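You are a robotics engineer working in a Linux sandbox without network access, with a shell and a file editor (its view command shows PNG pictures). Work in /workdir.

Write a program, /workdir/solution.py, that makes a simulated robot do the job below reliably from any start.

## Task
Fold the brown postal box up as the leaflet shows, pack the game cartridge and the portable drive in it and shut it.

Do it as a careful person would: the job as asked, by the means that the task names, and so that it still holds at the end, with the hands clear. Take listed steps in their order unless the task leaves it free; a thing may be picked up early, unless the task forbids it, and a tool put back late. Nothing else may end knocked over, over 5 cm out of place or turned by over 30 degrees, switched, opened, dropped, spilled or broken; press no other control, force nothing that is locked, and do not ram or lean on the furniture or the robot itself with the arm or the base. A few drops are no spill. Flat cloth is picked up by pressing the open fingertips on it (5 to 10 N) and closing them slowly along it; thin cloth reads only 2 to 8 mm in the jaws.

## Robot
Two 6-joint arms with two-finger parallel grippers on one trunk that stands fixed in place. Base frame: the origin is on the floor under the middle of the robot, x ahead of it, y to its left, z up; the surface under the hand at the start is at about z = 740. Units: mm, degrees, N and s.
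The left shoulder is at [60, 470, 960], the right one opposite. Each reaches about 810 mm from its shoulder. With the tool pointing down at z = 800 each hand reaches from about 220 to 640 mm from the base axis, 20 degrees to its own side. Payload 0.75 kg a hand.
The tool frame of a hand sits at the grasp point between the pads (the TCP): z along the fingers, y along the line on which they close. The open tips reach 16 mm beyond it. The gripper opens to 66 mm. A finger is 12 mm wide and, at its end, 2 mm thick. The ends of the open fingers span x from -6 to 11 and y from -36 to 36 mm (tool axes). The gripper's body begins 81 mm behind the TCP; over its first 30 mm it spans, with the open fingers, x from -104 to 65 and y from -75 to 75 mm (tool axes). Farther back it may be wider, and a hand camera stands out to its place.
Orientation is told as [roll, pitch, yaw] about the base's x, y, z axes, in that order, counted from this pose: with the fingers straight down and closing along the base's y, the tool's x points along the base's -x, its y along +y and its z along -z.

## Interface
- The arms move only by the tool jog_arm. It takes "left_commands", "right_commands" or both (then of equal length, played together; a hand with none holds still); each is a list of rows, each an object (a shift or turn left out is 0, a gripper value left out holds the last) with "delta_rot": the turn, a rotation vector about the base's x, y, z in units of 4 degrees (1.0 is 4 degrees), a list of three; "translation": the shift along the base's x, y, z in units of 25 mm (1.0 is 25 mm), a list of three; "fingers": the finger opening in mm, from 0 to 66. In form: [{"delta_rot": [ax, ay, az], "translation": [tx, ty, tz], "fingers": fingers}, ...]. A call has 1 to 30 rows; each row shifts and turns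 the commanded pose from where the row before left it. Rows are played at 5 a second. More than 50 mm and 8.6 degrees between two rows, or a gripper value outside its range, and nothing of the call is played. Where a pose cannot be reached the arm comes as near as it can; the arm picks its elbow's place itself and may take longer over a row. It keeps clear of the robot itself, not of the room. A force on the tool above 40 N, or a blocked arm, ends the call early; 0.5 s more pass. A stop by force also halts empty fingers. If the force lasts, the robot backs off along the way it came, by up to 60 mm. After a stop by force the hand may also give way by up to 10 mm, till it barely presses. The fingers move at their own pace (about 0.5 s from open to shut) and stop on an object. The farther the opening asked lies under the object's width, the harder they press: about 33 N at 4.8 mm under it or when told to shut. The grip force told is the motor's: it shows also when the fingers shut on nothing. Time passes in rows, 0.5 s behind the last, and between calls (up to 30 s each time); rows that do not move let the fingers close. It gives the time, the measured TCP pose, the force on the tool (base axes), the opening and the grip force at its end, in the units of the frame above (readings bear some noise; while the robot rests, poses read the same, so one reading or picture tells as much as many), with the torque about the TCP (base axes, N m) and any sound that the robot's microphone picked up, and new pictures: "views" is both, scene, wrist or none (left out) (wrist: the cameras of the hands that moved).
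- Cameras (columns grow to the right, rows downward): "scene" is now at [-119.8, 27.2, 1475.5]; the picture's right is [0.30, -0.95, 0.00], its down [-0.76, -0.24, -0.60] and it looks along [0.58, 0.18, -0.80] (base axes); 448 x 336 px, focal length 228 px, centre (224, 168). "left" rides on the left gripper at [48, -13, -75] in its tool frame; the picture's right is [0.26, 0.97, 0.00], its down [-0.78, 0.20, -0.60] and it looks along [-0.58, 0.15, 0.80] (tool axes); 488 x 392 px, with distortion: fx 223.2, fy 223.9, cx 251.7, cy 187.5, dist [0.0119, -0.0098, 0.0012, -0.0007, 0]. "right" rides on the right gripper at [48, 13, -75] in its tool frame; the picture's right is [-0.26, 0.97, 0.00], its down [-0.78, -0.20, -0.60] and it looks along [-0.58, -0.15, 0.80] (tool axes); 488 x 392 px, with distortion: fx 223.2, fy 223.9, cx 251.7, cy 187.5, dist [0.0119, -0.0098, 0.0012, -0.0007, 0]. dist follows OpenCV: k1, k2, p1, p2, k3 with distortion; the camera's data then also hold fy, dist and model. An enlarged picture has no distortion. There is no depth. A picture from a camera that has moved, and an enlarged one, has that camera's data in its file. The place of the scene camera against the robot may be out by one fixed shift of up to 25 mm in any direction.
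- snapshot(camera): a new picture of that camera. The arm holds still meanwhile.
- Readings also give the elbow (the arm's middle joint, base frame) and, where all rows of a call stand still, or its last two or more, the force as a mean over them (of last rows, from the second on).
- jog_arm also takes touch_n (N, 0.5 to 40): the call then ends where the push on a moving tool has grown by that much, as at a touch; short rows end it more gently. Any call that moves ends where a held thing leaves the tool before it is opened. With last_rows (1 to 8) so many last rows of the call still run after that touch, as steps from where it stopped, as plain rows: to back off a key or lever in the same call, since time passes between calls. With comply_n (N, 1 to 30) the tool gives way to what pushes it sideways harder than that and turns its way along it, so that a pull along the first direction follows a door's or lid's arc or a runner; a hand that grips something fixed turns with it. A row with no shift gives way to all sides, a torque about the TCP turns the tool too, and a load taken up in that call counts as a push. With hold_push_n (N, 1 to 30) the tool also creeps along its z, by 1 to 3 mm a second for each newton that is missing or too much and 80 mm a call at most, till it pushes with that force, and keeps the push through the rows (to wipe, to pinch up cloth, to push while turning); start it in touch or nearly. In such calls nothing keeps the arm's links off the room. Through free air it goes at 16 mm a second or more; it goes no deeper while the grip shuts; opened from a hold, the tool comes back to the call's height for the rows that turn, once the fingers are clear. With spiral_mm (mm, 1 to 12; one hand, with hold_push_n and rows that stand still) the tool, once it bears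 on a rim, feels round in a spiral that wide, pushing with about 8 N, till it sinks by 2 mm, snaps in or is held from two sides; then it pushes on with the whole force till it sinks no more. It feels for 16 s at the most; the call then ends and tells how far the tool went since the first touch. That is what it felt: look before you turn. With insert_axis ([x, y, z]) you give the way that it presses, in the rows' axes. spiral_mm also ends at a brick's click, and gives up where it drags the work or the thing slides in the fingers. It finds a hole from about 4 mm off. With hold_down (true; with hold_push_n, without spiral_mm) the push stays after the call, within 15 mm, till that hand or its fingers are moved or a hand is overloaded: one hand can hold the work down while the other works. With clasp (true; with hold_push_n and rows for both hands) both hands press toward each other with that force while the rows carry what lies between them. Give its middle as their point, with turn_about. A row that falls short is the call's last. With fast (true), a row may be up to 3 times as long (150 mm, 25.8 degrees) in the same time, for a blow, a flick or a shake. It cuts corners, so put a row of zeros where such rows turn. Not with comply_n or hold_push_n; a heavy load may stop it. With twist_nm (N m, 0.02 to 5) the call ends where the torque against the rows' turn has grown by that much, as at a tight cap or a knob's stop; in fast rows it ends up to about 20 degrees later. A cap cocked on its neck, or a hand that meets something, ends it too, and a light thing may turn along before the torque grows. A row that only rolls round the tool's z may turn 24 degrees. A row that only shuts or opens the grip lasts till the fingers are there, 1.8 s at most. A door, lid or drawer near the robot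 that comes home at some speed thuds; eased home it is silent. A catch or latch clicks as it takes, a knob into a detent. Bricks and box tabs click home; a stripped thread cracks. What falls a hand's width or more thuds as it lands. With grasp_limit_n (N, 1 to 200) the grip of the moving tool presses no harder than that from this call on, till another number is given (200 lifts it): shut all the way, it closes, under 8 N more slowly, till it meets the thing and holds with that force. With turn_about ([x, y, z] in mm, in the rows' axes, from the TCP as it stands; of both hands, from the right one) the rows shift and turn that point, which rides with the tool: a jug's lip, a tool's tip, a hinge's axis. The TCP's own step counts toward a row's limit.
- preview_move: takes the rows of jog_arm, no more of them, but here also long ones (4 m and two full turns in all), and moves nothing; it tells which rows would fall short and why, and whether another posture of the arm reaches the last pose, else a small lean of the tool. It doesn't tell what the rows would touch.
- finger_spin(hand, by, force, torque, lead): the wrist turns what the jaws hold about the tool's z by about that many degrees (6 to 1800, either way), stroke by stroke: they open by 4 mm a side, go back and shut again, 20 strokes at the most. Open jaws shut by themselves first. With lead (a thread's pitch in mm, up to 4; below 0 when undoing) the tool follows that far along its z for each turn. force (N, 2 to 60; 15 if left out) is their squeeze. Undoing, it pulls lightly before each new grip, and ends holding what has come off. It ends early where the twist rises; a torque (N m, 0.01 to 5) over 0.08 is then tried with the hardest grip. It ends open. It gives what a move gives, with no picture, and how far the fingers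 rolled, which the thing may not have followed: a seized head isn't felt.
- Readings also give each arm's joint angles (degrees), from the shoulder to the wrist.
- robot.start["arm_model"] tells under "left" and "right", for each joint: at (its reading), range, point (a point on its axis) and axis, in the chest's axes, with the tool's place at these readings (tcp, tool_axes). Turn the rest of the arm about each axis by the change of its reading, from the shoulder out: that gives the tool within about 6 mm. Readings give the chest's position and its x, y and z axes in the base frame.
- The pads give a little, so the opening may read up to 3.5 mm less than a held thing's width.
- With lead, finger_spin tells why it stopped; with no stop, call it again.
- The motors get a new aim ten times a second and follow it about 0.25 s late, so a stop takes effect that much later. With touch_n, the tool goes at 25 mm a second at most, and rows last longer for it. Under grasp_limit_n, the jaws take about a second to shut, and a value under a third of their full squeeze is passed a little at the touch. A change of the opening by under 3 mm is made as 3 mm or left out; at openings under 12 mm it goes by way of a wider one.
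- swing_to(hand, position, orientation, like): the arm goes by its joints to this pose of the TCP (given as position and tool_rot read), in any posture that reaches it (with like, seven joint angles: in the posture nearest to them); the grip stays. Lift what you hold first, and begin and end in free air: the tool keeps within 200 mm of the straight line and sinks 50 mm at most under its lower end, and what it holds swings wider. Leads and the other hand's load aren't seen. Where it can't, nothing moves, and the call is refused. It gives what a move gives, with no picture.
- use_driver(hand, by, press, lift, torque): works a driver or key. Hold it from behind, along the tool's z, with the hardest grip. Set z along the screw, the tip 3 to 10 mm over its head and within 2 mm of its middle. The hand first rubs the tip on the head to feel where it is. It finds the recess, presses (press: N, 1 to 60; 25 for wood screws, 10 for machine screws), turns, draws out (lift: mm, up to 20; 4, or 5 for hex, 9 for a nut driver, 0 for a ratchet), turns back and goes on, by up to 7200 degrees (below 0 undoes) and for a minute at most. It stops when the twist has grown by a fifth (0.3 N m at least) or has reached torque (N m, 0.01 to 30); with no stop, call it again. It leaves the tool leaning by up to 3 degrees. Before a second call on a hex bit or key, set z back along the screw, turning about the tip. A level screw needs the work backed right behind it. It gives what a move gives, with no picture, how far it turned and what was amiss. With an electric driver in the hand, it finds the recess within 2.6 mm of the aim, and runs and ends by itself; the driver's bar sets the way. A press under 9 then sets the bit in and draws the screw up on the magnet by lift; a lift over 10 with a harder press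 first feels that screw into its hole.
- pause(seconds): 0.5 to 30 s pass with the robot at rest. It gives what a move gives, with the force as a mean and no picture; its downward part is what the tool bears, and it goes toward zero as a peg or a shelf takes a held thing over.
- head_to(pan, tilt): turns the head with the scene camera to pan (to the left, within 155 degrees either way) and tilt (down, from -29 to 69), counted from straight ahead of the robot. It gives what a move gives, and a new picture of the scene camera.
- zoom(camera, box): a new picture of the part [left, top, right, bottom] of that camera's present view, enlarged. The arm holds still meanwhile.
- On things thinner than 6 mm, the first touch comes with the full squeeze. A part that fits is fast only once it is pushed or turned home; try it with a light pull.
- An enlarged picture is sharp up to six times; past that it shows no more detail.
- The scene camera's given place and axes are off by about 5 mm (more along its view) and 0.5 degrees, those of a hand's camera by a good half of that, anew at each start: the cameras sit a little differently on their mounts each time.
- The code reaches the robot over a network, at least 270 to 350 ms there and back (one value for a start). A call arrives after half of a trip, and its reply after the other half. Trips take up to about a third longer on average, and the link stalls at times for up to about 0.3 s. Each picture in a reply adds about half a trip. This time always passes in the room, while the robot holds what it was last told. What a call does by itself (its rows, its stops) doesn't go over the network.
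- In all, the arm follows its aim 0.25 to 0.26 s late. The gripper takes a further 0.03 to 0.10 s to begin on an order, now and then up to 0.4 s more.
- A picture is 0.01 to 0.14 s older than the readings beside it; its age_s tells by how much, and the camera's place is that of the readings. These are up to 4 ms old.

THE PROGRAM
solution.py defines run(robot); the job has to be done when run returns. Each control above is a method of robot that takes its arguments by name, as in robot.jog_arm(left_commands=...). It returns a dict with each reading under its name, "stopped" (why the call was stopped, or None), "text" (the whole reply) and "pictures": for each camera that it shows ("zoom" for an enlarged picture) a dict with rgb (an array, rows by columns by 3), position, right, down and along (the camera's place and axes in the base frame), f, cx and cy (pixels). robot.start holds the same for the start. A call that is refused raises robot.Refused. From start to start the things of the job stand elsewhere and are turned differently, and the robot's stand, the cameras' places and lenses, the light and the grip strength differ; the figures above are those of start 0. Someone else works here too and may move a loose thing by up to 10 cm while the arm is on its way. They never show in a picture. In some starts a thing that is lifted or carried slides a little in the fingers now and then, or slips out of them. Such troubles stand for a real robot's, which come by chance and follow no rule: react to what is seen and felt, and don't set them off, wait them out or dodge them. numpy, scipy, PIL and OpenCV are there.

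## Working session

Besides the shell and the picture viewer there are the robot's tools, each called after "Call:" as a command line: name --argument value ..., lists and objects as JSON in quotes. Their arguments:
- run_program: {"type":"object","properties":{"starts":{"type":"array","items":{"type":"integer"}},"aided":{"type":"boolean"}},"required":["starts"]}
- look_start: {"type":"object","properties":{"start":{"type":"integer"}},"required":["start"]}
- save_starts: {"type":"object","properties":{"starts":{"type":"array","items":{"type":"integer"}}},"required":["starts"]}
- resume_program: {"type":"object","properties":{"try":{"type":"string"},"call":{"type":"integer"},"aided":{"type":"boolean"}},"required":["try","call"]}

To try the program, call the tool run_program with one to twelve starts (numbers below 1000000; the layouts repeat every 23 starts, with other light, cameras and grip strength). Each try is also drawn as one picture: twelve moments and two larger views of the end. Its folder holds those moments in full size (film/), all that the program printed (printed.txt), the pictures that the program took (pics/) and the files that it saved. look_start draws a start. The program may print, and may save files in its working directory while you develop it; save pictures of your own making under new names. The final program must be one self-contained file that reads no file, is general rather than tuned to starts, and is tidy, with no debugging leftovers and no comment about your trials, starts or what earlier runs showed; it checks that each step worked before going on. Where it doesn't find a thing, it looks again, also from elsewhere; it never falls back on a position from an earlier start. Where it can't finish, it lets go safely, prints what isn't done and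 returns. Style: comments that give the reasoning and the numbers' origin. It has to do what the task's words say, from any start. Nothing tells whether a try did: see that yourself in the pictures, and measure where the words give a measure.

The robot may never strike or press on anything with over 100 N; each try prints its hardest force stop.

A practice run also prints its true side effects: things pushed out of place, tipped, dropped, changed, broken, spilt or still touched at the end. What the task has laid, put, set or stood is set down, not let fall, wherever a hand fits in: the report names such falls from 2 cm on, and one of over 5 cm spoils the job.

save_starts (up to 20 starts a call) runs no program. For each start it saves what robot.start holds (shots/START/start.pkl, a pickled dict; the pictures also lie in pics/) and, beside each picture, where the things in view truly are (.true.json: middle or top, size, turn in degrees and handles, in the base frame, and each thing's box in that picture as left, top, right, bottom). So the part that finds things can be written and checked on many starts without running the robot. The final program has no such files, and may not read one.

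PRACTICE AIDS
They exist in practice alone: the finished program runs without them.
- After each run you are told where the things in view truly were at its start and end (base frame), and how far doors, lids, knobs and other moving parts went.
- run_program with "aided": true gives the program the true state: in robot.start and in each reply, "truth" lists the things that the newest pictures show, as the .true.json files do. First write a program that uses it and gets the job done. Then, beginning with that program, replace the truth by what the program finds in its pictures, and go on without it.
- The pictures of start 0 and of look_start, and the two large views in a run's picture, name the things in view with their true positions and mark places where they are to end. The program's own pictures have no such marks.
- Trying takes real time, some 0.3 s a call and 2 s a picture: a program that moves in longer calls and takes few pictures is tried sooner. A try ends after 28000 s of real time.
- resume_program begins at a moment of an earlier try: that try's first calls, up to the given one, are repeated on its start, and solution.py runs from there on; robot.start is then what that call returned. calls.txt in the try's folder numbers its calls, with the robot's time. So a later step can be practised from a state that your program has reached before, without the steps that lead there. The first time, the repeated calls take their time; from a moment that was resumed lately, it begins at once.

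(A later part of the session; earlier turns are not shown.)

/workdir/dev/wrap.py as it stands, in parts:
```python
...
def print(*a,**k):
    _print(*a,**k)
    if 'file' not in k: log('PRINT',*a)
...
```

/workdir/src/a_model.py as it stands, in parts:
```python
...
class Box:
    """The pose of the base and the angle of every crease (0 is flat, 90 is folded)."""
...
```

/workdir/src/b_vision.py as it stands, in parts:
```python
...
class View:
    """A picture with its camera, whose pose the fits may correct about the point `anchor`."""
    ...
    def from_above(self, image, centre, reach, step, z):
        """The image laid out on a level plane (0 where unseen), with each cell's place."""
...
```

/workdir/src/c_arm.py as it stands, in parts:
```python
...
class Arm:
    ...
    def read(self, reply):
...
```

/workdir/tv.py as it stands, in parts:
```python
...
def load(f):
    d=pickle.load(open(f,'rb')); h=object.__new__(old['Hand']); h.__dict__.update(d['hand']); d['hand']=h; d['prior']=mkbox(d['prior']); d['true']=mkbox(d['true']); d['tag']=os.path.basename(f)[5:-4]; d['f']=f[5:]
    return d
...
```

Call:
run_program --starts '[0,1,5,9,14,22,3,18]' --aided true

```text
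start 0: the program ran to its end; ended at 130 s after 68 calls; force stops 0; side effects: none; picture: runs/079_start0/film.png
truly, at the start (base frame, mm): brown postal box middle [408.0, 292.0, 741.0], turned -29.0 degrees; game cartridge middle [351.0, 13.0, 748.0], turned 175.0 degrees; brown postal box inside top [409.0, 293.0, 743.0], turned -29.0 degrees; portable drive middle [458.0, 53.0, 748.0], turned 136.0 degrees; new stick module middle [439.0, -820.0, 775.0], turned -89.0 degrees; gamepad faceplate middle [445.0, -840.0, 776.0], turned -90.0 degrees; brown postal box back wall middle [451.0, 369.0, 741.0], turned to -0.0 degrees (shut 90.0, open 0.0); brown postal box left side middle [311.0, 345.0, 741.0], turned to -0.0 degrees (shut 90.0, open 0.0); modular gamepad shell middle [428.0, -840.0, 761.0], turned -90.0 degrees; brown postal box left back ear middle [353.0, 422.0, 741.0], turned to 0.0 degrees (shut 90.0, open 0.0); right stick module middle [439.0, -860.0, 775.0], turned -91.0 degrees; brown postal box front wall middle [366.0, 214.0, 741.0], turned to -0.0 degrees (shut 90.0, open 0.0); brown postal box lid middle [490.0, 442.0, 741.0], turned to -0.0 degrees (shut 90.0, open 0.0); brown postal box right side middle [505.0, 239.0, 741.0], turned to -0.0 degrees (shut 90.0, open 0.0); brown postal box right back ear middle [547.0, 316.0, 741.0], turned to 0.0 degrees (shut 90.0, open 0.0); brown postal box left lid wing middle [404.0, 492.0, 741.0], turned to 0.0 degrees (shut 90.0, open 0.0)
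truly, at the end (base frame, mm): brown postal box middle [358.0, 283.0, 742.0], turned -62.0 degrees; game cartridge middle [351.0, 13.0, 748.0], turned 175.0 degrees; brown postal box inside top [359.0, 284.0, 743.0], turned -62.0 degrees; portable drive middle [458.0, 53.0, 748.0], turned 136.0 degrees; network lead middle [312.0, -263.0, 743.0]; brown postal box left back ear middle [384.0, 420.0, 751.0], turned to 0.1 degrees (shut 90.0, open 0.0); network plug middle [434.0, -291.0, 746.0], turned -90.0 degrees; network plug middle [434.0, -235.0, 746.0], turned -90.0 degrees; brown postal box left lid wing middle [465.0, 453.0, 742.0], turned to 0.2 degrees (shut 90.0, open 0.0); brown postal box left side middle [307.0, 379.0, 751.0], turned to 23.6 degrees (shut 90.0, open 0.0); video plug middle [430.0, -158.0, 745.0], turned -90.0 degrees; brown postal box back wall middle [436.0, 325.0, 742.0], turned to -0.3 degrees (shut 90.0, open 0.0); video lead middle [310.0, -130.0, 743.0]; brown postal box lid middle [509.0, 364.0, 742.0], turned to 0.2 degrees (shut 90.0, open 0.0); brown postal box left front ear middle [227.0, 337.0, 751.0], turned to 0.0 degrees (shut 90.0, open 0.0); video plug middle [430.0, -102.0, 745.0], turned -90.0 degrees
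truly, parts that move: brown postal box back wall turns from 90 (shut) to 0 (open) degrees: -0 at the start, -0.3 to 0.2 on the way, -0.3 at the end; brown postal box left side turns from 90 (shut) to 0 (open) degrees: -0 at the start, -0 to 48.5 on the way, 23.6 at the end; brown postal box left back ear turns from 90 (shut) to 0 (open) degrees: 0 at the start, 0 to 0.1 on the way, 0.1 at the end; brown postal box front wall turns from 90 (shut) to 0 (open) degrees: -0 at the start, -0 to 0.7 on the way, 0.7 at the end; brown postal box lid turns from 90 (shut) to 0 (open) degrees: -0 at the start, -0.2 to 0.2 on the way, 0.2 at the end; brown postal box right side turns from 90 (shut) to 0 (open) degrees: -0 at the start, -0 to 0.3 on the way, 0.3 at the end; brown postal box right back ear turns from 90 (shut) to 0 (open) degrees: 0 at the start, -0.1 to 0.1 on the way, 0.1 at the end; brown postal box left lid wing turns from 90 (shut) to 0 (open) degrees: 0 at the start, 0 to 0.2 on the way, 0.2 at the end
Done: find the box
Stopped: test over. Not done: fold up the sides; turn in the ears; raise the front wall; roll it over and lock its tabs; fold the wings and the flap; raise the back wall; pack the cartridge and the drive; shut the lid

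start 1: the program ran to its end; ended at 114 s after 70 calls; force stops 0; side effects: none; picture: runs/079_start1/film.png
truly, at the start (base frame, mm): brown postal box middle [311.0, 251.0, 741.0], turned -19.0 degrees; game cartridge middle [539.0, 64.0, 748.0], turned 69.0 degrees; brown postal box inside top [312.0, 252.0, 743.0], turned -19.0 degrees; portable drive middle [443.0, 56.0, 748.0], turned -99.0 degrees; video lead middle [310.0, -130.0, 743.0]; video plug middle [430.0, -102.0, 745.0], turned -90.0 degrees; video plug middle [430.0, -158.0, 745.0], turned -90.0 degrees; brown postal box right front ear middle [387.0, 130.0, 741.0], turned to -0.0 degrees (shut 90.0, open 0.0); brown postal box inner wall middle [265.0, 116.0, 741.0], turned to 0.0 degrees (shut 90.0, open 0.0); brown postal box back wall middle [340.0, 334.0, 741.0], turned to -0.0 degrees (shut 90.0, open 0.0); brown postal box wall top middle [274.0, 141.0, 741.0], turned to -0.0 degrees (shut 90.0, open 0.0); brown postal box left back ear middle [235.0, 369.0, 741.0], turned to 0.0 degrees (shut 90.0, open 0.0); network plug middle [434.0, -235.0, 746.0], turned -90.0 degrees; brown postal box lid middle [367.0, 413.0, 741.0], turned to -0.0 degrees (shut 90.0, open 0.0); brown postal box left side middle [207.0, 287.0, 741.0], turned to -0.0 degrees (shut 90.0, open 0.0); brown postal box left lid wing middle [274.0, 448.0, 741.0], turned to 0.0 degrees (shut 90.0, open 0.0)
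truly, at the end (base frame, mm): brown postal box middle [311.0, 251.0, 741.0], turned -19.0 degrees; game cartridge middle [476.0, 82.0, 748.0], turned 70.0 degrees; brown postal box inside top [312.0, 252.0, 743.0], turned -19.0 degrees; portable drive middle [416.0, 69.0, 748.0], turned -110.0 degrees; network lead middle [312.0, -263.0, 743.0]; brown postal box lid flap middle [393.0, 487.0, 741.0], turned to 0.0 degrees (shut 90.0, open 0.0); network plug middle [434.0, -291.0, 746.0], turned -90.0 degrees; brown postal box lid middle [367.0, 413.0, 741.0], turned to -0.0 degrees (shut 90.0, open 0.0); network plug middle [434.0, -235.0, 746.0], turned -90.0 degrees; brown postal box left lid wing middle [274.0, 448.0, 741.0], turned to 0.0 degrees (shut 90.0, open 0.0); brown postal box right lid wing middle [462.0, 383.0, 741.0], turned to 0.0 degrees (shut 90.0, open 0.0); video plug middle [430.0, -158.0, 745.0], turned -90.0 degrees; brown postal box back wall middle [340.0, 334.0, 741.0], turned to -0.0 degrees (shut 90.0, open 0.0); video lead middle [310.0, -130.0, 743.0]; brown postal box left back ear middle [235.0, 369.0, 741.0], turned to 0.0 degrees (shut 90.0, open 0.0); brown postal box right back ear middle [444.0, 298.0, 741.0], turned to 0.0 degrees (shut 90.0, open 0.0)
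truly, parts that move: brown postal box right front ear turns from 90 (shut) to 0 (open) degrees: -0 at the start, -0 to -0 on the way, -0 at the end; brown postal box inner wall turns from 90 (shut) to 0 (open) degrees: 0 at the start, 0 to 0 on the way, 0 at the end; brown postal box back wall turns from 90 (shut) to 0 (open) degrees: -0 at the start, -0 to -0 on the way, -0 at the end; brown postal box wall top turns from 90 (shut) to 0 (open) degrees: -0 at the start, -0 to -0 on the way, -0 at the end; brown postal box left back ear turns from 90 (shut) to 0 (open) degrees: 0 at the start, 0 to 0 on the way, 0 at the end; brown postal box lid turns from 90 (shut) to 0 (open) degrees: -0 at the start, -0 to -0 on the way, -0 at the end; brown postal box left side turns from 90 (shut) to 0 (open) degrees: -0 at the start, -0 to -0 on the way, -0 at the end; brown postal box left lid wing turns from 90 (shut) to 0 (open) degrees: 0 at the start, 0 to 0 on the way, 0 at the end
Done: find the box
Stopped: the portable drive is not to be seen. Not done: fold up the sides; turn in the ears; raise the front wall; roll it over and lock its tabs; fold the wings and the flap; raise the back wall; pack the cartridge and the drive; shut the lid

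start 5: the program ran to its end; ended at 108 s after 68 calls; force stops 0; side effects: none; picture: runs/079_start5/film.png
truly, at the start (base frame, mm): brown postal box middle [363.0, 370.0, 741.0], turned -36.0 degrees; game cartridge middle [419.0, -35.0, 748.0], turned 15.0 degrees; brown postal box inside top [364.0, 371.0, 743.0], turned -36.0 degrees; portable drive middle [436.0, 91.0, 748.0], turned 24.0 degrees; video plug middle [430.0, -102.0, 745.0], turned -90.0 degrees; video lead middle [310.0, -130.0, 743.0]; brown postal box back wall middle [414.0, 442.0, 741.0], turned to -0.0 degrees (shut 90.0, open 0.0); brown postal box left back ear middle [324.0, 506.0, 741.0], turned to 0.0 degrees (shut 90.0, open 0.0); brown postal box left side middle [273.0, 435.0, 741.0], turned to -0.0 degrees (shut 90.0, open 0.0); video plug middle [430.0, -158.0, 745.0], turned -90.0 degrees; brown postal box lid middle [463.0, 509.0, 741.0], turned to -0.0 degrees (shut 90.0, open 0.0); brown postal box left lid wing middle [383.0, 570.0, 741.0], turned to 0.0 degrees (shut 90.0, open 0.0); brown postal box front wall middle [311.0, 298.0, 741.0], turned to -0.0 degrees (shut 90.0, open 0.0); brown postal box right back ear middle [504.0, 377.0, 741.0], turned to 0.0 degrees (shut 90.0, open 0.0); brown postal box left front ear middle [221.0, 361.0, 741.0], turned to -0.0 degrees (shut 90.0, open 0.0); brown postal box right side middle [453.0, 306.0, 741.0], turned to -0.0 degrees (shut 90.0, open 0.0)
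truly, at the end (base frame, mm): brown postal box middle [363.0, 370.0, 741.0], turned -36.0 degrees; game cartridge middle [415.0, 21.0, 748.0], turned 15.0 degrees; brown postal box inside top [364.0, 371.0, 743.0], turned -36.0 degrees; portable drive middle [436.0, 91.0, 748.0], turned 24.0 degrees; network lead middle [312.0, -263.0, 743.0]; brown postal box back wall middle [414.0, 442.0, 741.0], turned to -0.0 degrees (shut 90.0, open 0.0); network plug middle [434.0, -291.0, 746.0], turned -90.0 degrees; brown postal box left back ear middle [324.0, 506.0, 741.0], turned to 0.0 degrees (shut 90.0, open 0.0); network plug middle [434.0, -235.0, 746.0], turned -90.0 degrees; brown postal box lid middle [463.0, 509.0, 741.0], turned to -0.0 degrees (shut 90.0, open 0.0); brown postal box left lid wing middle [383.0, 570.0, 741.0], turned to 0.0 degrees (shut 90.0, open 0.0); brown postal box left side middle [273.0, 435.0, 741.0], turned to -0.0 degrees (shut 90.0, open 0.0); video plug middle [430.0, -158.0, 745.0], turned -90.0 degrees; brown postal box right back ear middle [504.0, 377.0, 741.0], turned to 0.0 degrees (shut 90.0, open 0.0); brown postal box lid flap middle [509.0, 573.0, 741.0], turned to 0.0 degrees (shut 90.0, open 0.0); brown postal box right lid wing middle [545.0, 453.0, 741.0], turned to 0.0 degrees (shut 90.0, open 0.0)
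truly, parts that move: brown postal box back wall turns from 90 (shut) to 0 (open) degrees: -0 at the start, -0 to -0 on the way, -0 at the end; brown postal box left back ear turns from 90 (shut) to 0 (open) degrees: 0 at the start, 0 to 0 on the way, 0 at the end; brown postal box left side turns from 90 (shut) to 0 (open) degrees: -0 at the start, -0 to -0 on the way, -0 at the end; brown postal box lid turns from 90 (shut) to 0 (open) degrees: -0 at the start, -0 to -0 on the way, -0 at the end; brown postal box left lid wing turns from 90 (shut) to 0 (open) degrees: 0 at the start, 0 to 0 on the way, 0 at the end; brown postal box front wall turns from 90 (shut) to 0 (open) degrees: -0 at the start, -0 to -0 on the way, -0 at the end; brown postal box right back ear turns from 90 (shut) to 0 (open) degrees: 0 at the start, 0 to 0 on the way, 0 at the end; brown postal box left front ear turns from 90 (shut) to 0 (open) degrees: -0 at the start, -0 to -0 on the way, -0 at the end
Done: find the box
Stopped: the portable drive is not to be seen. Not done: fold up the sides; turn in the ears; raise the front wall; roll it over and lock its tabs; fold the wings and the flap; raise the back wall; pack the cartridge and the drive; shut the lid

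start 9: the program ran to its end; ended at 127 s after 68 calls; force stops 0; side effects: none; picture: runs/079_start9/film.png
truly, at the start (base frame, mm): brown postal box middle [366.0, 327.0, 741.0], turned -30.0 degrees; game cartridge middle [306.0, 44.0, 748.0], turned -159.0 degrees; brown postal box inside top [367.0, 328.0, 743.0], turned -30.0 degrees; portable drive middle [467.0, 59.0, 748.0], turned -46.0 degrees; brown postal box back wall middle [411.0, 403.0, 741.0], turned to -0.0 degrees (shut 90.0, open 0.0); brown postal box lid middle [453.0, 475.0, 741.0], turned to -0.0 degrees (shut 90.0, open 0.0); brown postal box left back ear middle [315.0, 458.0, 741.0], turned to 0.0 degrees (shut 90.0, open 0.0); brown postal box left lid wing middle [368.0, 527.0, 741.0], turned to 0.0 degrees (shut 90.0, open 0.0); brown postal box left side middle [271.0, 383.0, 741.0], turned to -0.0 degrees (shut 90.0, open 0.0); brown postal box right back ear middle [506.0, 347.0, 741.0], turned to 0.0 degrees (shut 90.0, open 0.0); brown postal box right lid wing middle [540.0, 427.0, 741.0], turned to 0.0 degrees (shut 90.0, open 0.0); brown postal box lid flap middle [492.0, 542.0, 741.0], turned to 0.0 degrees (shut 90.0, open 0.0); brown postal box right side middle [462.0, 271.0, 741.0], turned to -0.0 degrees (shut 90.0, open 0.0); brown postal box front wall middle [322.0, 250.0, 741.0], turned to -0.0 degrees (shut 90.0, open 0.0); brown postal box left front ear middle [226.0, 305.0, 741.0], turned to -0.0 degrees (shut 90.0, open 0.0); brown postal box wall top middle [308.0, 227.0, 741.0], turned to -0.0 degrees (shut 90.0, open 0.0)
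truly, at the end (base frame, mm): brown postal box middle [362.0, 296.0, 741.0], turned -66.0 degrees; game cartridge middle [306.0, 44.0, 748.0], turned -159.0 degrees; brown postal box inside top [363.0, 297.0, 743.0], turned -66.0 degrees; portable drive middle [467.0, 59.0, 748.0], turned -46.0 degrees; brown postal box left back ear middle [397.0, 431.0, 751.0], turned to 0.1 degrees (shut 90.0, open 0.0); network lead middle [312.0, -263.0, 743.0]; network plug middle [434.0, -291.0, 746.0], turned -90.0 degrees; brown postal box left side middle [317.0, 395.0, 751.0], turned to 22.1 degrees (shut 90.0, open 0.0); network plug middle [434.0, -235.0, 746.0], turned -90.0 degrees; brown postal box left lid wing middle [479.0, 459.0, 742.0], turned to 0.0 degrees (shut 90.0, open 0.0); video plug middle [430.0, -158.0, 745.0], turned -90.0 degrees; brown postal box back wall middle [442.0, 332.0, 742.0], turned to 0.0 degrees (shut 90.0, open 0.0); video lead middle [310.0, -130.0, 743.0]; brown postal box lid middle [518.0, 367.0, 742.0], turned to -0.0 degrees (shut 90.0, open 0.0); brown postal box left front ear middle [235.0, 358.0, 751.0], turned to 0.0 degrees (shut 90.0, open 0.0); video plug middle [430.0, -102.0, 745.0], turned -90.0 degrees
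truly, parts that move: brown postal box back wall turns from 90 (shut) to 0 (open) degrees: -0 at the start, -0 to 0.2 on the way, 0 at the end; brown postal box lid turns from 90 (shut) to 0 (open) degrees: -0 at the start, -0.2 to -0 on the way, -0 at the end; brown postal box left back ear turns from 90 (shut) to 0 (open) degrees: 0 at the start, 0 to 0.1 on the way, 0.1 at the end; brown postal box left lid wing turns from 90 (shut) to 0 (open) degrees: 0 at the start, 0 to 0 on the way, 0 at the end; brown postal box left side turns from 90 (shut) to 0 (open) degrees: -0 at the start, -0 to 46.1 on the way, 22.1 at the end; brown postal box right back ear turns from 90 (shut) to 0 (open) degrees: 0 at the start, -0.1 to 0.1 on the way, 0.1 at the end; brown postal box right lid wing turns from 90 (shut) to 0 (open) degrees: 0 at the start, 0 to 0.1 on the way, 0.1 at the end; brown postal box lid flap turns from 90 (shut) to 0 (open) degrees: 0 at the start, 0 to 0 on the way, -0 at the end
Done: find the box
Stopped: test over. Not done: fold up the sides; turn in the ears; raise the front wall; roll it over and lock its tabs; fold the wings and the flap; raise the back wall; pack the cartridge and the drive; shut the lid

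start 14: the program ran to its end; ended at 117 s after 60 calls; force stops 0; side effects: none; picture: runs/079_start14/film.png
truly, at the start (base frame, mm): brown postal box middle [392.0, 243.0, 741.0], turned 12.0 degrees; game cartridge middle [302.0, 2.0, 748.0], turned -68.0 degrees; brown postal box inside top [392.0, 244.0, 743.0], turned 12.0 degrees; portable drive middle [439.0, 8.0, 748.0], turned -21.0 degrees; video plug middle [431.0, -102.0, 745.0], turned -90.0 degrees; video lead middle [310.0, -130.0, 743.0]; video plug middle [431.0, -158.0, 745.0], turned -90.0 degrees; brown postal box inner wall middle [423.0, 103.0, 741.0], turned to 0.0 degrees (shut 90.0, open 0.0); brown postal box left front ear middle [304.0, 131.0, 741.0], turned to -0.0 degrees (shut 90.0, open 0.0); brown postal box wall top middle [417.0, 130.0, 741.0], turned to -0.0 degrees (shut 90.0, open 0.0); brown postal box left back ear middle [266.0, 305.0, 741.0], turned to 0.0 degrees (shut 90.0, open 0.0); brown postal box left lid wing middle [258.0, 391.0, 741.0], turned to 0.0 degrees (shut 90.0, open 0.0); brown postal box front wall middle [411.0, 156.0, 741.0], turned to -0.0 degrees (shut 90.0, open 0.0); brown postal box back wall middle [374.0, 329.0, 741.0], turned to -0.0 degrees (shut 90.0, open 0.0); network plug middle [435.0, -235.0, 746.0], turned -90.0 degrees; brown postal box lid middle [356.0, 410.0, 741.0], turned to -0.0 degrees (shut 90.0, open 0.0)
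truly, at the end (base frame, mm): brown postal box middle [306.0, 240.0, 742.0], turned -28.0 degrees; game cartridge middle [287.0, -8.0, 748.0], turned -48.0 degrees; brown postal box inside top [307.0, 241.0, 743.0], turned -28.0 degrees; portable drive middle [437.0, 0.0, 748.0], turned -10.0 degrees; network lead middle [312.0, -263.0, 743.0]; network plug middle [435.0, -291.0, 746.0], turned -90.0 degrees; brown postal box lid flap middle [425.0, 459.0, 741.0], turned to 0.0 degrees (shut 90.0, open 0.0); network plug middle [435.0, -235.0, 746.0], turned -90.0 degrees; brown postal box lid middle [388.0, 390.0, 742.0], turned to 0.0 degrees (shut 90.0, open 0.0); brown postal box left lid wing middle [301.0, 440.0, 742.0], turned to 0.0 degrees (shut 90.0, open 0.0); video plug middle [431.0, -158.0, 745.0], turned -90.0 degrees; brown postal box back wall middle [348.0, 317.0, 742.0], turned to -0.0 degrees (shut 90.0, open 0.0); brown postal box right lid wing middle [477.0, 345.0, 742.0], turned to 0.0 degrees (shut 90.0, open 0.0); brown postal box left back ear middle [251.0, 369.0, 742.0], turned to 0.1 degrees (shut 90.0, open 0.0); video lead middle [310.0, -130.0, 743.0]; video plug middle [431.0, -102.0, 745.0], turned -90.0 degrees
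truly, parts that move: brown postal box inner wall turns from 90 (shut) to 0 (open) degrees: 0 at the start, 0 to 0 on the way, 0 at the end; brown postal box left front ear turns from 90 (shut) to 0 (open) degrees: -0 at the start, -0 to -0 on the way, 0 at the end; brown postal box wall top turns from 90 (shut) to 0 (open) degrees: -0 at the start, -0 to 0.1 on the way, 0 at the end; brown postal box left back ear turns from 90 (shut) to 0 (open) degrees: 0 at the start, 0 to 0.1 on the way, 0.1 at the end; brown postal box left lid wing turns from 90 (shut) to 0 (open) degrees: 0 at the start, 0 to 0 on the way, 0 at the end; brown postal box front wall turns from 90 (shut) to 0 (open) degrees: -0 at the start, -0 to 0.1 on the way, 0 at the end; brown postal box back wall turns from 90 (shut) to 0 (open) degrees: -0 at the start, -0 to -0 on the way, -0 at the end; brown postal box lid turns from 90 (shut) to 0 (open) degrees: -0 at the start, -0 to -0 on the way, 0 at the end
Done: find the box
Stopped: out of reach. Not done: fold up the sides; turn in the ears; raise the front wall; roll it over and lock its tabs; fold the wings and the flap; raise the back wall; pack the cartridge and the drive; shut the lid

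start 22: the program ran to its end; ended at 163 s after 89 calls; force stops 0; side effects: none; picture: runs/079_start22/film.png
truly, at the start (base frame, mm): brown postal box middle [329.0, 251.0, 741.0], turned -56.0 degrees; game cartridge middle [317.0, 19.0, 748.0], turned -128.0 degrees; brown postal box inside top [331.0, 252.0, 743.0], turned -56.0 degrees; portable drive middle [590.0, 85.0, 748.0], turned 107.0 degrees; brown postal box left back ear middle [340.0, 391.0, 741.0], turned to 0.0 degrees (shut 90.0, open 0.0); brown postal box left side middle [267.0, 342.0, 741.0], turned to 0.0 degrees (shut 90.0, open 0.0); brown postal box back wall middle [402.0, 300.0, 741.0], turned to -0.0 degrees (shut 90.0, open 0.0); brown postal box left lid wing middle [418.0, 431.0, 741.0], turned to 0.0 degrees (shut 90.0, open 0.0); brown postal box lid middle [471.0, 347.0, 741.0], turned to -0.0 degrees (shut 90.0, open 0.0); brown postal box front wall middle [256.0, 201.0, 741.0], turned to -0.0 degrees (shut 90.0, open 0.0); brown postal box lid flap middle [536.0, 391.0, 741.0], turned to 0.0 degrees (shut 90.0, open 0.0); brown postal box right back ear middle [464.0, 208.0, 741.0], turned to 0.0 degrees (shut 90.0, open 0.0); new stick module middle [439.0, -820.0, 775.0], turned -89.0 degrees; brown postal box wall top middle [233.0, 186.0, 741.0], turned to -0.0 degrees (shut 90.0, open 0.0); brown postal box right lid wing middle [529.0, 266.0, 741.0], turned to 0.0 degrees (shut 90.0, open 0.0); brown postal box right side middle [391.0, 159.0, 741.0], turned to 0.0 degrees (shut 90.0, open 0.0)
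truly, at the end (base frame, mm): brown postal box middle [374.0, 317.0, 741.0], turned -62.0 degrees; game cartridge middle [341.0, 43.0, 748.0], turned -127.0 degrees; brown postal box inside top [376.0, 318.0, 743.0], turned -62.0 degrees; portable drive middle [500.0, 100.0, 748.0], turned 107.0 degrees; network lead middle [312.0, -263.0, 743.0]; network plug middle [434.0, -291.0, 746.0], turned -90.0 degrees; brown postal box left back ear middle [400.0, 455.0, 742.0], turned to 0.4 degrees (shut 90.0, open 0.0); network plug middle [434.0, -235.0, 746.0], turned -90.0 degrees; brown postal box left side middle [322.0, 415.0, 742.0], turned to 0.0 degrees (shut 90.0, open 0.0); brown postal box left lid wing middle [481.0, 486.0, 742.0], turned to 0.1 degrees (shut 90.0, open 0.0); video plug middle [430.0, -158.0, 745.0], turned -90.0 degrees; brown postal box back wall middle [452.0, 358.0, 741.0], turned to 0.0 degrees (shut 90.0, open 0.0); video lead middle [310.0, -130.0, 743.0]; brown postal box lid middle [525.0, 397.0, 742.0], turned to -0.0 degrees (shut 90.0, open 0.0); brown postal box left front ear middle [243.0, 372.0, 742.0], turned to 0.5 degrees (shut 90.0, open 0.0); video plug middle [430.0, -102.0, 745.0], turned -90.0 degrees
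truly, parts that move: brown postal box left back ear turns from 90 (shut) to 0 (open) degrees: 0 at the start, 0 to 0.4 on the way, 0.4 at the end; brown postal box left side turns from 90 (shut) to 0 (open) degrees: 0 at the start, 0 to 0.1 on the way, 0 at the end; brown postal box back wall turns from 90 (shut) to 0 (open) degrees: -0 at the start, -0 to -0 on the way, 0 at the end; brown postal box left lid wing turns from 90 (shut) to 0 (open) degrees: 0 at the start, 0 to 0.1 on the way, 0.1 at the end; brown postal box lid turns from 90 (shut) to 0 (open) degrees: -0 at the start, -0 to -0 on the way, -0 at the end; brown postal box front wall turns from 90 (shut) to 0 (open) degrees: -0 at the start, -0 to -0 on the way, 0 at the end; brown postal box lid flap turns from 90 (shut) to 0 (open) degrees: 0 at the start, 0 to 0 on the way, 0 at the end; brown postal box right back ear turns from 90 (shut) to 0 (open) degrees: 0 at the start, 0 to 0.2 on the way, 0.2 at the end
Done: find the box
Stopped: test over. Not done: fold up the sides; turn in the ears; raise the front wall; roll it over and lock its tabs; fold the wings and the flap; raise the back wall; pack the cartridge and the drive; shut the lid

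start 3: the program ran to its end; ended at 126 s after 64 calls; force stops 0; side effects: none; picture: runs/079_start3/film.png
truly, at the start (base frame, mm): brown postal box middle [317.0, 311.0, 741.0], turned -112.0 degrees; game cartridge middle [259.0, 74.0, 748.0], turned 177.0 degrees; brown postal box inside top [318.0, 311.0, 743.0], turned -112.0 degrees; portable drive middle [527.0, 50.0, 748.0], turned -81.0 degrees; brown postal box left side middle [359.0, 414.0, 741.0], turned to 0.0 degrees (shut 90.0, open 0.0); brown postal box left front ear middle [275.0, 448.0, 741.0], turned to -0.0 degrees (shut 90.0, open 0.0); brown postal box left back ear middle [440.0, 381.0, 741.0], turned to 0.0 degrees (shut 90.0, open 0.0); left lock ring middle [439.0, -820.0, 774.0], turned -90.0 degrees; brown postal box front wall middle [235.0, 345.0, 741.0], turned to -0.0 degrees (shut 90.0, open 0.0); new stick module middle [440.0, -820.0, 775.0], turned -89.0 degrees; brown postal box back wall middle [399.0, 278.0, 741.0], turned to -0.0 degrees (shut 90.0, open 0.0); network plug middle [435.0, -291.0, 746.0], turned -90.0 degrees; gamepad faceplate middle [445.0, -840.0, 776.0], turned -90.0 degrees; modular gamepad shell middle [429.0, -840.0, 761.0], turned -90.0 degrees; brown postal box left lid wing middle [516.0, 338.0, 741.0], turned to 0.0 degrees (shut 90.0, open 0.0); right lock ring middle [439.0, -860.0, 774.0], turned -90.0 degrees
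truly, at the end (base frame, mm): brown postal box middle [317.0, 311.0, 741.0], turned -112.0 degrees; game cartridge middle [259.0, 74.0, 748.0], turned 177.0 degrees; brown postal box inside top [318.0, 311.0, 743.0], turned -112.0 degrees; portable drive middle [527.0, 50.0, 748.0], turned -81.0 degrees; network lead middle [312.0, -263.0, 743.0]; network plug middle [435.0, -291.0, 746.0], turned -90.0 degrees; brown postal box left side middle [359.0, 414.0, 741.0], turned to 0.0 degrees (shut 90.0, open 0.0); network plug middle [435.0, -235.0, 746.0], turned -90.0 degrees; brown postal box left back ear middle [440.0, 381.0, 741.0], turned to 0.0 degrees (shut 90.0, open 0.0); brown postal box left front ear middle [275.0, 448.0, 741.0], turned to -0.0 degrees (shut 90.0, open 0.0); video plug middle [431.0, -158.0, 745.0], turned -90.0 degrees; video lead middle [310.0, -130.0, 743.0]; brown postal box left lid wing middle [516.0, 338.0, 741.0], turned to 0.0 degrees (shut 90.0, open 0.0); brown postal box back wall middle [399.0, 278.0, 741.0], turned to -0.0 degrees (shut 90.0, open 0.0); brown postal box front wall middle [235.0, 345.0, 741.0], turned to -0.0 degrees (shut 90.0, open 0.0); video plug middle [431.0, -102.0, 745.0], turned -90.0 degrees
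truly, parts that move: brown postal box left side turns from 90 (shut) to 0 (open) degrees: 0 at the start, 0 to 0 on the way, 0 at the end; brown postal box left front ear turns from 90 (shut) to 0 (open) degrees: -0 at the start, -0 to -0 on the way, -0 at the end; brown postal box left back ear turns from 90 (shut) to 0 (open) degrees: 0 at the start, 0 to 0 on the way, 0 at the end; brown postal box front wall turns from 90 (shut) to 0 (open) degrees: -0 at the start, -0 to -0 on the way, -0 at the end; brown postal box back wall turns from 90 (shut) to 0 (open) degrees: -0 at the start, -0 to -0 on the way, -0 at the end; brown postal box left lid wing turns from 90 (shut) to 0 (open) degrees: 0 at the start, 0 to 0 on the way, 0 at the end; brown postal box right side turns from 90 (shut) to 0 (open) degrees: 0 at the start, 0 to 0 on the way, 0 at the end; brown postal box lid turns from 90 (shut) to 0 (open) degrees: -0 at the start, -0 to -0 on the way, -0 at the end
Stopped: no flat box is to be seen. Not done: find the box; fold up the sides; turn in the ears; raise the front wall; roll it over and lock its tabs; fold the wings and the flap; raise the back wall; pack the cartridge and the drive; shut the lid

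start 18: the program ran to its end; ended at 140 s after 80 calls; force stops 0; side effects: none; picture: runs/079_start18/film.png
truly, at the start (base frame, mm): brown postal box middle [433.0, 377.0, 741.0], turned -124.0 degrees; game cartridge middle [283.0, 152.0, 748.0], turned 83.0 degrees; brown postal box inside top [434.0, 376.0, 743.0], turned -124.0 degrees; portable drive middle [442.0, -8.0, 748.0], turned -50.0 degrees; brown postal box inner wall middle [315.0, 457.0, 741.0], turned to 0.0 degrees (shut 90.0, open 0.0); brown postal box wall top middle [337.0, 442.0, 741.0], turned to -0.0 degrees (shut 90.0, open 0.0); brown postal box right front ear middle [297.0, 336.0, 741.0], turned to -0.0 degrees (shut 90.0, open 0.0); brown postal box front wall middle [360.0, 426.0, 741.0], turned to -0.0 degrees (shut 90.0, open 0.0); brown postal box right side middle [371.0, 285.0, 741.0], turned to -0.0 degrees (shut 90.0, open 0.0); brown postal box left front ear middle [420.0, 519.0, 741.0], turned to -0.0 degrees (shut 90.0, open 0.0); left lock ring middle [439.0, -820.0, 774.0], turned -90.0 degrees; new stick module middle [440.0, -820.0, 775.0], turned -89.0 degrees; gamepad faceplate middle [445.0, -840.0, 776.0], turned -90.0 degrees; network plug middle [435.0, -291.0, 746.0], turned -90.0 degrees; modular gamepad shell middle [429.0, -840.0, 761.0], turned -90.0 degrees; brown postal box left side middle [495.0, 468.0, 741.0], turned to -0.0 degrees (shut 90.0, open 0.0)
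truly, at the end (base frame, mm): brown postal box middle [442.0, 377.0, 742.0], turned -130.0 degrees; game cartridge middle [308.0, 146.0, 748.0], turned 83.0 degrees; brown postal box inside top [444.0, 376.0, 743.0], turned -130.0 degrees; portable drive middle [429.0, 36.0, 748.0], turned -51.0 degrees; network lead middle [312.0, -263.0, 743.0]; network plug middle [435.0, -291.0, 746.0], turned -90.0 degrees; brown postal box wall top middle [354.0, 451.0, 742.0], turned to -0.0 degrees (shut 90.0, open 0.0); network plug middle [435.0, -235.0, 746.0], turned -90.0 degrees; brown postal box front wall middle [375.0, 434.0, 742.0], turned to 0.8 degrees (shut 90.0, open 0.0); brown postal box inner wall middle [333.0, 468.0, 743.0], turned to -0.0 degrees (shut 90.0, open 0.0); brown postal box left front ear middle [444.0, 520.0, 742.0], turned to 0.4 degrees (shut 90.0, open 0.0); brown postal box right front ear middle [303.0, 351.0, 750.0], turned to 0.0 degrees (shut 90.0, open 0.0); brown postal box left side middle [513.0, 462.0, 742.0], turned to 0.2 degrees (shut 90.0, open 0.0); video plug middle [431.0, -158.0, 745.0], turned -90.0 degrees; video lead middle [310.0, -130.0, 743.0]; brown postal box right side middle [372.0, 293.0, 750.0], turned to 19.6 degrees (shut 90.0, open 0.0)
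truly, parts that move: brown postal box inner wall turns from 90 (shut) to 0 (open) degrees: 0 at the start, 0 to 0 on the way, -0 at the end; brown postal box wall top turns from 90 (shut) to 0 (open) degrees: -0 at the start, -0 to -0 on the way, -0 at the end; brown postal box right front ear turns from 90 (shut) to 0 (open) degrees: -0 at the start, -0 to -0 on the way, 0 at the end; brown postal box front wall turns from 90 (shut) to 0 (open) degrees: -0 at the start, -0 to 0.8 on the way, 0.8 at the end; brown postal box right side turns from 90 (shut) to 0 (open) degrees: -0 at the start, -0 to 42.3 on the way, 19.6 at the end; brown postal box left front ear turns from 90 (shut) to 0 (open) degrees: -0 at the start, -0 to 0.4 on the way, 0.4 at the end; brown postal box left side turns from 90 (shut) to 0 (open) degrees: -0 at the start, -0 to 0.2 on the way, 0.2 at the end; brown postal box back wall turns from 90 (shut) to 0 (open) degrees: -0 at the start, -0 to 0.2 on the way, 0.1 at the end
Done: find the box
Stopped: test over. Not done: fold up the sides; turn in the ears; raise the front wall; roll it over and lock its tabs; fold the wings and the flap; raise the back wall; pack the cartridge and the drive; shut the lid
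```

```bash
cd /workdir; for s in 0 1 5 9 14 22 3 18; do echo == $s; grep -v "STEP\|PRINT\|END" runs/079_start$s/log.txt | sed 's/| off: *| T.*//; s/see //' | cut -c1-150 | head -22; done
```

```text
== 0
[0 0s] variant 0
[6 8s]   run/get_ready a=0.63 (423,292,-28) err(15,0,0.7)  
[8 11s]   cal/calibrate a=0.65 (412,276,-29) err(4,-16,0.0)  
[14 27s] cal True [ 0.  -0.3  0.4  2.3  2.1 -2.6] [ 0.   0.  -1.7] (array([400.9, 296.8, 741.5]), np.float64(-28.091514422569006)) (408,292,741,-29,t0
[19 35s]   item game cartridge 330 [364.    7.5 175.2] T (351.0, 13.0, 748.0, 175.0, 0)
[19 35s] ease 15.46
[23 44s]   item game cartridge 130 [349.9  18.3 176.1] T (351.0, 13.0, 748.0, 175.0, 0)
[28 54s]   item portable drive 330 [467.  48. 135.] T (458.0, 53.0, 748.0, 136.0, 0)
[28 54s] ease 4.48
[32 61s]   item portable drive 130 [456.4  59.3 136.1] T (458.0, 53.0, 748.0, 136.0, 0)
[37 69s]   slide_blank/approach a=0.97 (402,297,-28) err(-6,5,1.0)  
[39 73s]      feel 0.0
[42 83s]   sides/slide_blank a=0.94 (349,289,-62) err(-6,6,0.6)  
[47 92s]   prise/approach a=0.99 (349,288,-62) err(-6,5,0.7)  
[50 97s]      feel 1.3
[56 110s]   sides/prise a=0.80 (352,289,-61) err(-6,6,0.9) side-=22 
[61 118s]   sides/search a=0.88 (351,288,-61) err(-7,5,0.6)  
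== 1
[0 0s] variant 1
[6 8s]   run/get_ready a=0.52 (325,268,-19) err(14,17,-0.3)  
[8 12s]   cal/calibrate a=0.94 (313,246,-20) err(2,-5,-1.2)  
[14 28s] cal True [ 0.  -0.1  0.3 -0.5  0.9 -0.2] [ 0.   0.  -0.1] (array([304.7, 249.3, 741.5]), np.float64(-19.75155104624155)) (311,251,741,-19,t0)
[19 36s]   item game cartridge 330 [554.5  72.8  70. ] T (539.0, 64.0, 748.0, 69.0, 0)
[19 36s] ease -99
[23 43s]   item game cartridge 130 [530.7  62.1  69.1] T (539.0, 64.0, 748.0, 69.0, 0)
[28 56s]      feel -1.4
[34 65s]   item game cartridge 130 None T (476.0, 82.0, 748.0, 70.0, 0)
[39 73s]   item portable drive 330 None T (416.0, 69.0, 748.0, -110.0, 0)
[43 79s]   item portable drive 200 None T (416.0, 69.0, 748.0, -110.0, 0)
[47 84s]   item portable drive 200 None T (416.0, 69.0, 748.0, -110.0, 0)
[51 89s]   item portable drive 200 None T (416.0, 69.0, 748.0, -110.0, 0)
[55 93s]   item portable drive 200 None T (416.0, 69.0, 748.0, -110.0, 0)
[59 99s]   item portable drive 200 None T (416.0, 69.0, 748.0, -110.0, 0)
[63 104s]   item portable drive 200 None T (416.0, 69.0, 748.0, -110.0, 0)
== 5
[0 0s] variant 2
[4 5s]   run/get_ready a=0.72 (364,380,-36) err(1,10,0.1)  
[6 8s]   cal/calibrate a=0.78 (369,363,-37) err(6,-7,-1.4)  
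[12 25s] cal True [ 0.  -0.2  0.3 -0.1  2.2 -1.4] [ 0.   0.  -0.6] (array([352.6, 369.2, 741.5]), np.float64(-35.990091690861874)) (363,370,741,-36,t0
[17 33s]   item game cartridge 330 [417.9 -26.7  15.9] T (419.0, -35.0, 748.0, 15.0, 0)
[17 33s] ease -99
[21 40s]   item game cartridge 130 [409.5 -31.1  15.3] T (419.0, -35.0, 748.0, 15.0, 0)
[26 49s]      feel -2.5
[32 59s]   item game cartridge 130 None T (415.0, 21.0, 748.0, 15.0, 0)
[37 68s]   item portable drive 330 None T (436.0, 91.0, 748.0, 24.0, 0)
[41 73s]   item portable drive 200 None T (436.0, 91.0, 748.0, 24.0, 0)
[45 79s]   item portable drive 200 None T (436.0, 91.0, 748.0, 24.0, 0)
[49 83s]   item portable drive 200 None T (436.0, 91.0, 748.0, 24.0, 0)
[53 88s]   item portable drive 200 None T (436.0, 91.0, 748.0, 24.0, 0)
[57 93s]   item portable drive 200 None T (436.0, 91.0, 748.0, 24.0, 0)
[61 98s]   item portable drive 200 None T (436.0, 91.0, 748.0, 24.0, 0)
== 9
[0 0s] variant 0
[6 8s]   run/get_ready a=0.58 (379,348,-29) err(13,21,1.2)  
[8 11s]   cal/calibrate a=0.90 (367,321,-29) err(1,-6,0.9)  
[14 27s] cal True [ 0.  -0.1  0.7  0.7  0.1  0.4] [0. 0. 1.] (array([362. , 327.4, 741.5]), np.float64(-30.09247421497487)) (366,327,741,-30,t0) 
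[19 35s]   item game cartridge 330 [314.5  56.   21. ] T (306.0, 44.0, 748.0, -159.0, 0)
[19 35s] ease 24.86
[23 42s]   item game cartridge 130 [303.5  44.3  21. ] T (306.0, 44.0, 748.0, -159.0, 0)
[28 50s]   item portable drive 330 [470.5  71.5 135. ] T (467.0, 59.0, 748.0, -46.0, 0)
[28 50s] ease 9.27
[32 57s]   item portable drive 130 [463.8  60.8 135. ] T (467.0, 59.0, 748.0, -46.0, 0)
[37 65s]   slide_blank/approach a=0.97 (362,328,-30) err(-4,1,-0.1)  
[39 69s]      feel -0.4
[42 79s]   sides/slide_blank a=0.88 (355,299,-66) err(-4,0,0.6)  
[47 88s]   prise/approach a=0.96 (355,300,-66) err(-4,1,0.5)  
[50 94s]      feel 0.2
[56 107s]   sides/prise a=0.79 (357,298,-65) err(-5,2,0.5) side-=22 
[61 115s]   sides/search a=0.87 (357,297,-65) err(-5,1,0.6)  
== 14
[0 0s] variant 1
[6 8s]   run/get_ready a=0.69 (415,252,12) err(23,9,-0.2)  
[8 11s]   cal/calibrate a=0.80 (387,231,13) err(-5,-12,0.5)  
[14 27s] cal True [ 0.  -0.2  0.4  2.9 -0.6 -2.2] [ 0.   0.  -0.3] (array([396.2, 249.6, 741.5]), np.float64(13.087285938681003)) (392,243,741,12,t0) 
[19 34s]   item game cartridge 330 [326.9   7.5 112.4] T (302.0, 2.0, 748.0, -68.0, 0)
[19 34s] ease 18.52
[23 42s]   item game cartridge 130 [310.9  11.3 112.5] T (302.0, 2.0, 748.0, -68.0, 0)
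[28 50s]   item portable drive 330 [460.4  12.5 159.4] T (439.0, 8.0, 748.0, -21.0, 0)
[28 50s] ease -99
[32 56s]   item portable drive 130 [442.7  20.3 160.1] T (439.0, 8.0, 748.0, -21.0, 0)
[36 62s]   slide_blank/approach a=0.77 (396,250,13) err(4,7,1.0)  
[38 67s]      feel -0.1
[42 81s]   sides/slide_blank a=0.77 (312,223,-14) err(4,7,0.3)  
[47 89s]   slide_blank/approach a=0.81 (313,223,-14) err(5,7,0.2)  
[49 94s]      feel -0.5
[52 104s]   sides/slide_blank a=0.82 (309,247,-28) err(3,7,0.2)  
== 22
[0 0s] variant 2
[6 8s]   run/get_ready a=0.45 (364,268,-56) err(35,17,-0.0)  
[8 11s]   cal/calibrate a=0.41 (337,278,-64) err(8,27,-7.9)  
[14 27s] cal True [ 0.   0.5 -0.1 -6.6  0.2  2.2] [0.  0.  4.7] (array([317.6, 241.7, 741.5]), np.float64(-60.590355734989615)) (329,251,741,-56,t0) 
[19 35s]   item game cartridge 330 [341.5  25.8  51.3] T (317.0, 19.0, 748.0, -128.0, 0)
[19 35s] ease 21.01
[23 42s]   item game cartridge 130 [303.4  11.5  47.7] T (317.0, 19.0, 748.0, -128.0, 0)
[29 53s]      feel -6.4
[35 62s]   item game cartridge 130 [325.8  30.3  48.4] T (341.0, 43.0, 748.0, -127.0, 0)
[40 70s]   item portable drive 330 [614.7  92.9 105.9] T (590.0, 85.0, 748.0, 107.0, 0)
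[40 70s] ease -99
[44 76s]   item portable drive 130 [563.6  64.4 102.3] T (590.0, 85.0, 748.0, 107.0, 0)
[49 85s]      feel -1.0
[55 97s]   item portable drive 130 [485.1  81.8 102.5] T (500.0, 100.0, 748.0, 107.0, 0)
[60 107s]   slide_blank/approach a=0.90 (317,241,-61) err(-12,-10,-4.7)  
[62 112s]      feel 1.3
[64 119s]   sides/slide_blank a=0.93 (358,319,-68) err(-9,-12,-5.0)  
[69 128s]   prise/approach a=0.98 (358,318,-68) err(-9,-13,-4.9)  
[72 133s]      feel 2.6
[77 144s]   sides/prise a=0.90 (360,302,-67) err(-14,-15,-4.7) side-=1 
[82 151s]   sides/search a=0.88 (362,301,-67) err(-12,-16,-4.6)  
== 3
[0 0s] variant 0
[6 7s]   run/get_ready a=0.75 (332,300,-112) err(15,-11,-0.3)  
[8 11s]   cal/calibrate a=0.78 (309,312,-112) err(-8,1,-0.2)  
[14 27s] cal False [-0.5  0.2  0.2  1.4 -1.3 -0.5] [-9.  -0.9  1.2] None (317,311,741,-112,t0) 
[20 36s]   run/get_ready a=0.77 (332,300,-112) err(15,-11,-0.1)  
[22 40s]   cal/calibrate a=0.94 (309,312,-112) err(-8,1,-0.3)  
[28 56s] cal False [-0.5  0.3  0.2  1.5 -1.3 -0.5] [-8.9 -1.2  1.3] None (317,311,741,-112,t0) 
[34 65s]   run/get_ready a=0.73 (336,300,-112) err(19,-11,-0.5)  
[36 69s]   cal/calibrate a=0.87 (310,313,-112) err(-7,2,-0.4)  
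[42 85s] cal False [-0.6  0.2  0.2  1.5 -1.3 -0.5] [-8.  -0.5  1.5] None (317,311,741,-112,t0) 
[48 94s]   run/get_ready a=0.79 (332,300,-112) err(15,-11,-0.4)  
[50 98s]   cal/calibrate a=0.90 (310,313,-112) err(-7,2,-0.4)  
[56 113s] cal False [-0.6  0.2  0.2  1.6 -1.2 -0.6] [-7.6 -0.2  1. ] None (317,311,741,-112,t0) 
== 18
[0 0s] variant 0
[6 8s]   run/get_ready a=0.87 (428,372,-125) err(-5,-5,-0.5)  
[8 11s]   cal/calibrate a=0.97 (433,377,-124) err(0,0,-0.1)  
[14 28s] cal True [ 0.   0.1  0.2 -0.3  0.4  0.1] [0.  0.  0.5] (array([429.6, 376.2, 741.5]), np.float64(-124.24311504487623)) (433,377,741,-124,t0) 
[19 36s]   item game cartridge 330 [275.1 147.1  84.3] T (283.0, 152.0, 748.0, 83.0, 0)
[19 36s] ease -10.63
[23 41s]   item game cartridge 130 [279.5 151.2  82.9] T (283.0, 152.0, 748.0, 83.0, 0)
[28 51s]      feel -0.9
[34 61s]   item game cartridge 130 [304.5 144.4  83.5] T (308.0, 146.0, 748.0, 83.0, 0)
[39 68s]   item portable drive 330 [429.6 -16.5 129.8] T (442.0, -8.0, 748.0, -50.0, 0)
[39 68s] ease -99
[43 76s]   item portable drive 130 [434.8  -6.5 129.6] T (442.0, -8.0, 748.0, -50.0, 0)
[48 85s]      feel -0.7
[54 94s]   item portable drive 130 [425.4  34.4 129.5] T (429.0, 36.0, 748.0, -51.0, 0)
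[59 102s]   prise/approach a=0.76 (429,376,-124) err(-4,-1,-0.3)  
[62 107s]      feel 0.3
[68 121s]   sides/prise a=0.87 (438,375,-130) err(-4,-2,0.2) side+=21 
[73 128s]   sides/search a=0.93 (439,377,-130) err(-3,0,0.1)  
```

```bash
cd /workdir; cat > tv2.py <<'E'
import sys,glob,pickle,os,time
exec(''.join(open(f).read()+'\n' for f in sorted(glob.glob('src/*.py'))))
np.set_printoptions(suppress=True,precision=1,linewidth=200); cv2.setNumThreads(1)
def mkview(st):
    v=View(dict(rgb=st['rgb'],position=st['p'],right=st['R'][:,0],down=st['R'][:,1],along=st['R'][:,2],f=st['f'][0],fy=st['f'][1],cx=st['c'][0],cy=st['c'][1],dist=st['dist'])); v.hidden=st['hidden']; v.anchor=st['anchor']; return v
def mkbox(d):
    b=Box(0,0,0); b.__dict__.update(d); return b
def tile(ims,cols,out):
    h=max(i.shape[0] for i in ims); w=max(i.shape[1] for i in ims); M=np.zeros((h*-(-len(ims)//cols),w*cols,3),np.uint8)
    for k,i in enumerate(ims): M[k//cols*h:k//cols*h+i.shape[0],k%cols*w:k%cols*w+i.shape[1]]=i
    cv2.imwrite(out,M[...,::-1])
E
python3 - <<'E'
exec(open('tv2.py').read())
ims=[]
for f in ['runs/079_start1/i034_g.pkl','runs/079_start5/i032_g.pkl','runs/079_start5/i037_p.pkl']:
    d=pickle.load(open(f,'rb')); v=mkview(d['view']); print(v.size)
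    near=np.array(d['true'][:2]); ims.append(np.dstack([v.from_above(np.ascontiguousarray(v.rgb[...,c]),near,130,.8,756)[0] for c in range(3)]).astype(np.uint8))
    ims.append(np.dstack([(-v.from_above(v.tint,near,130,.8,756)[0]*200+40).clip(0,255)]*3).astype(np.uint8))
tile([ims[i] for i in (0,2,4,1,3,5)],3,'/tmp/m.png')
E
```

```text
[488 392]
[488 392]
[448 336]
```

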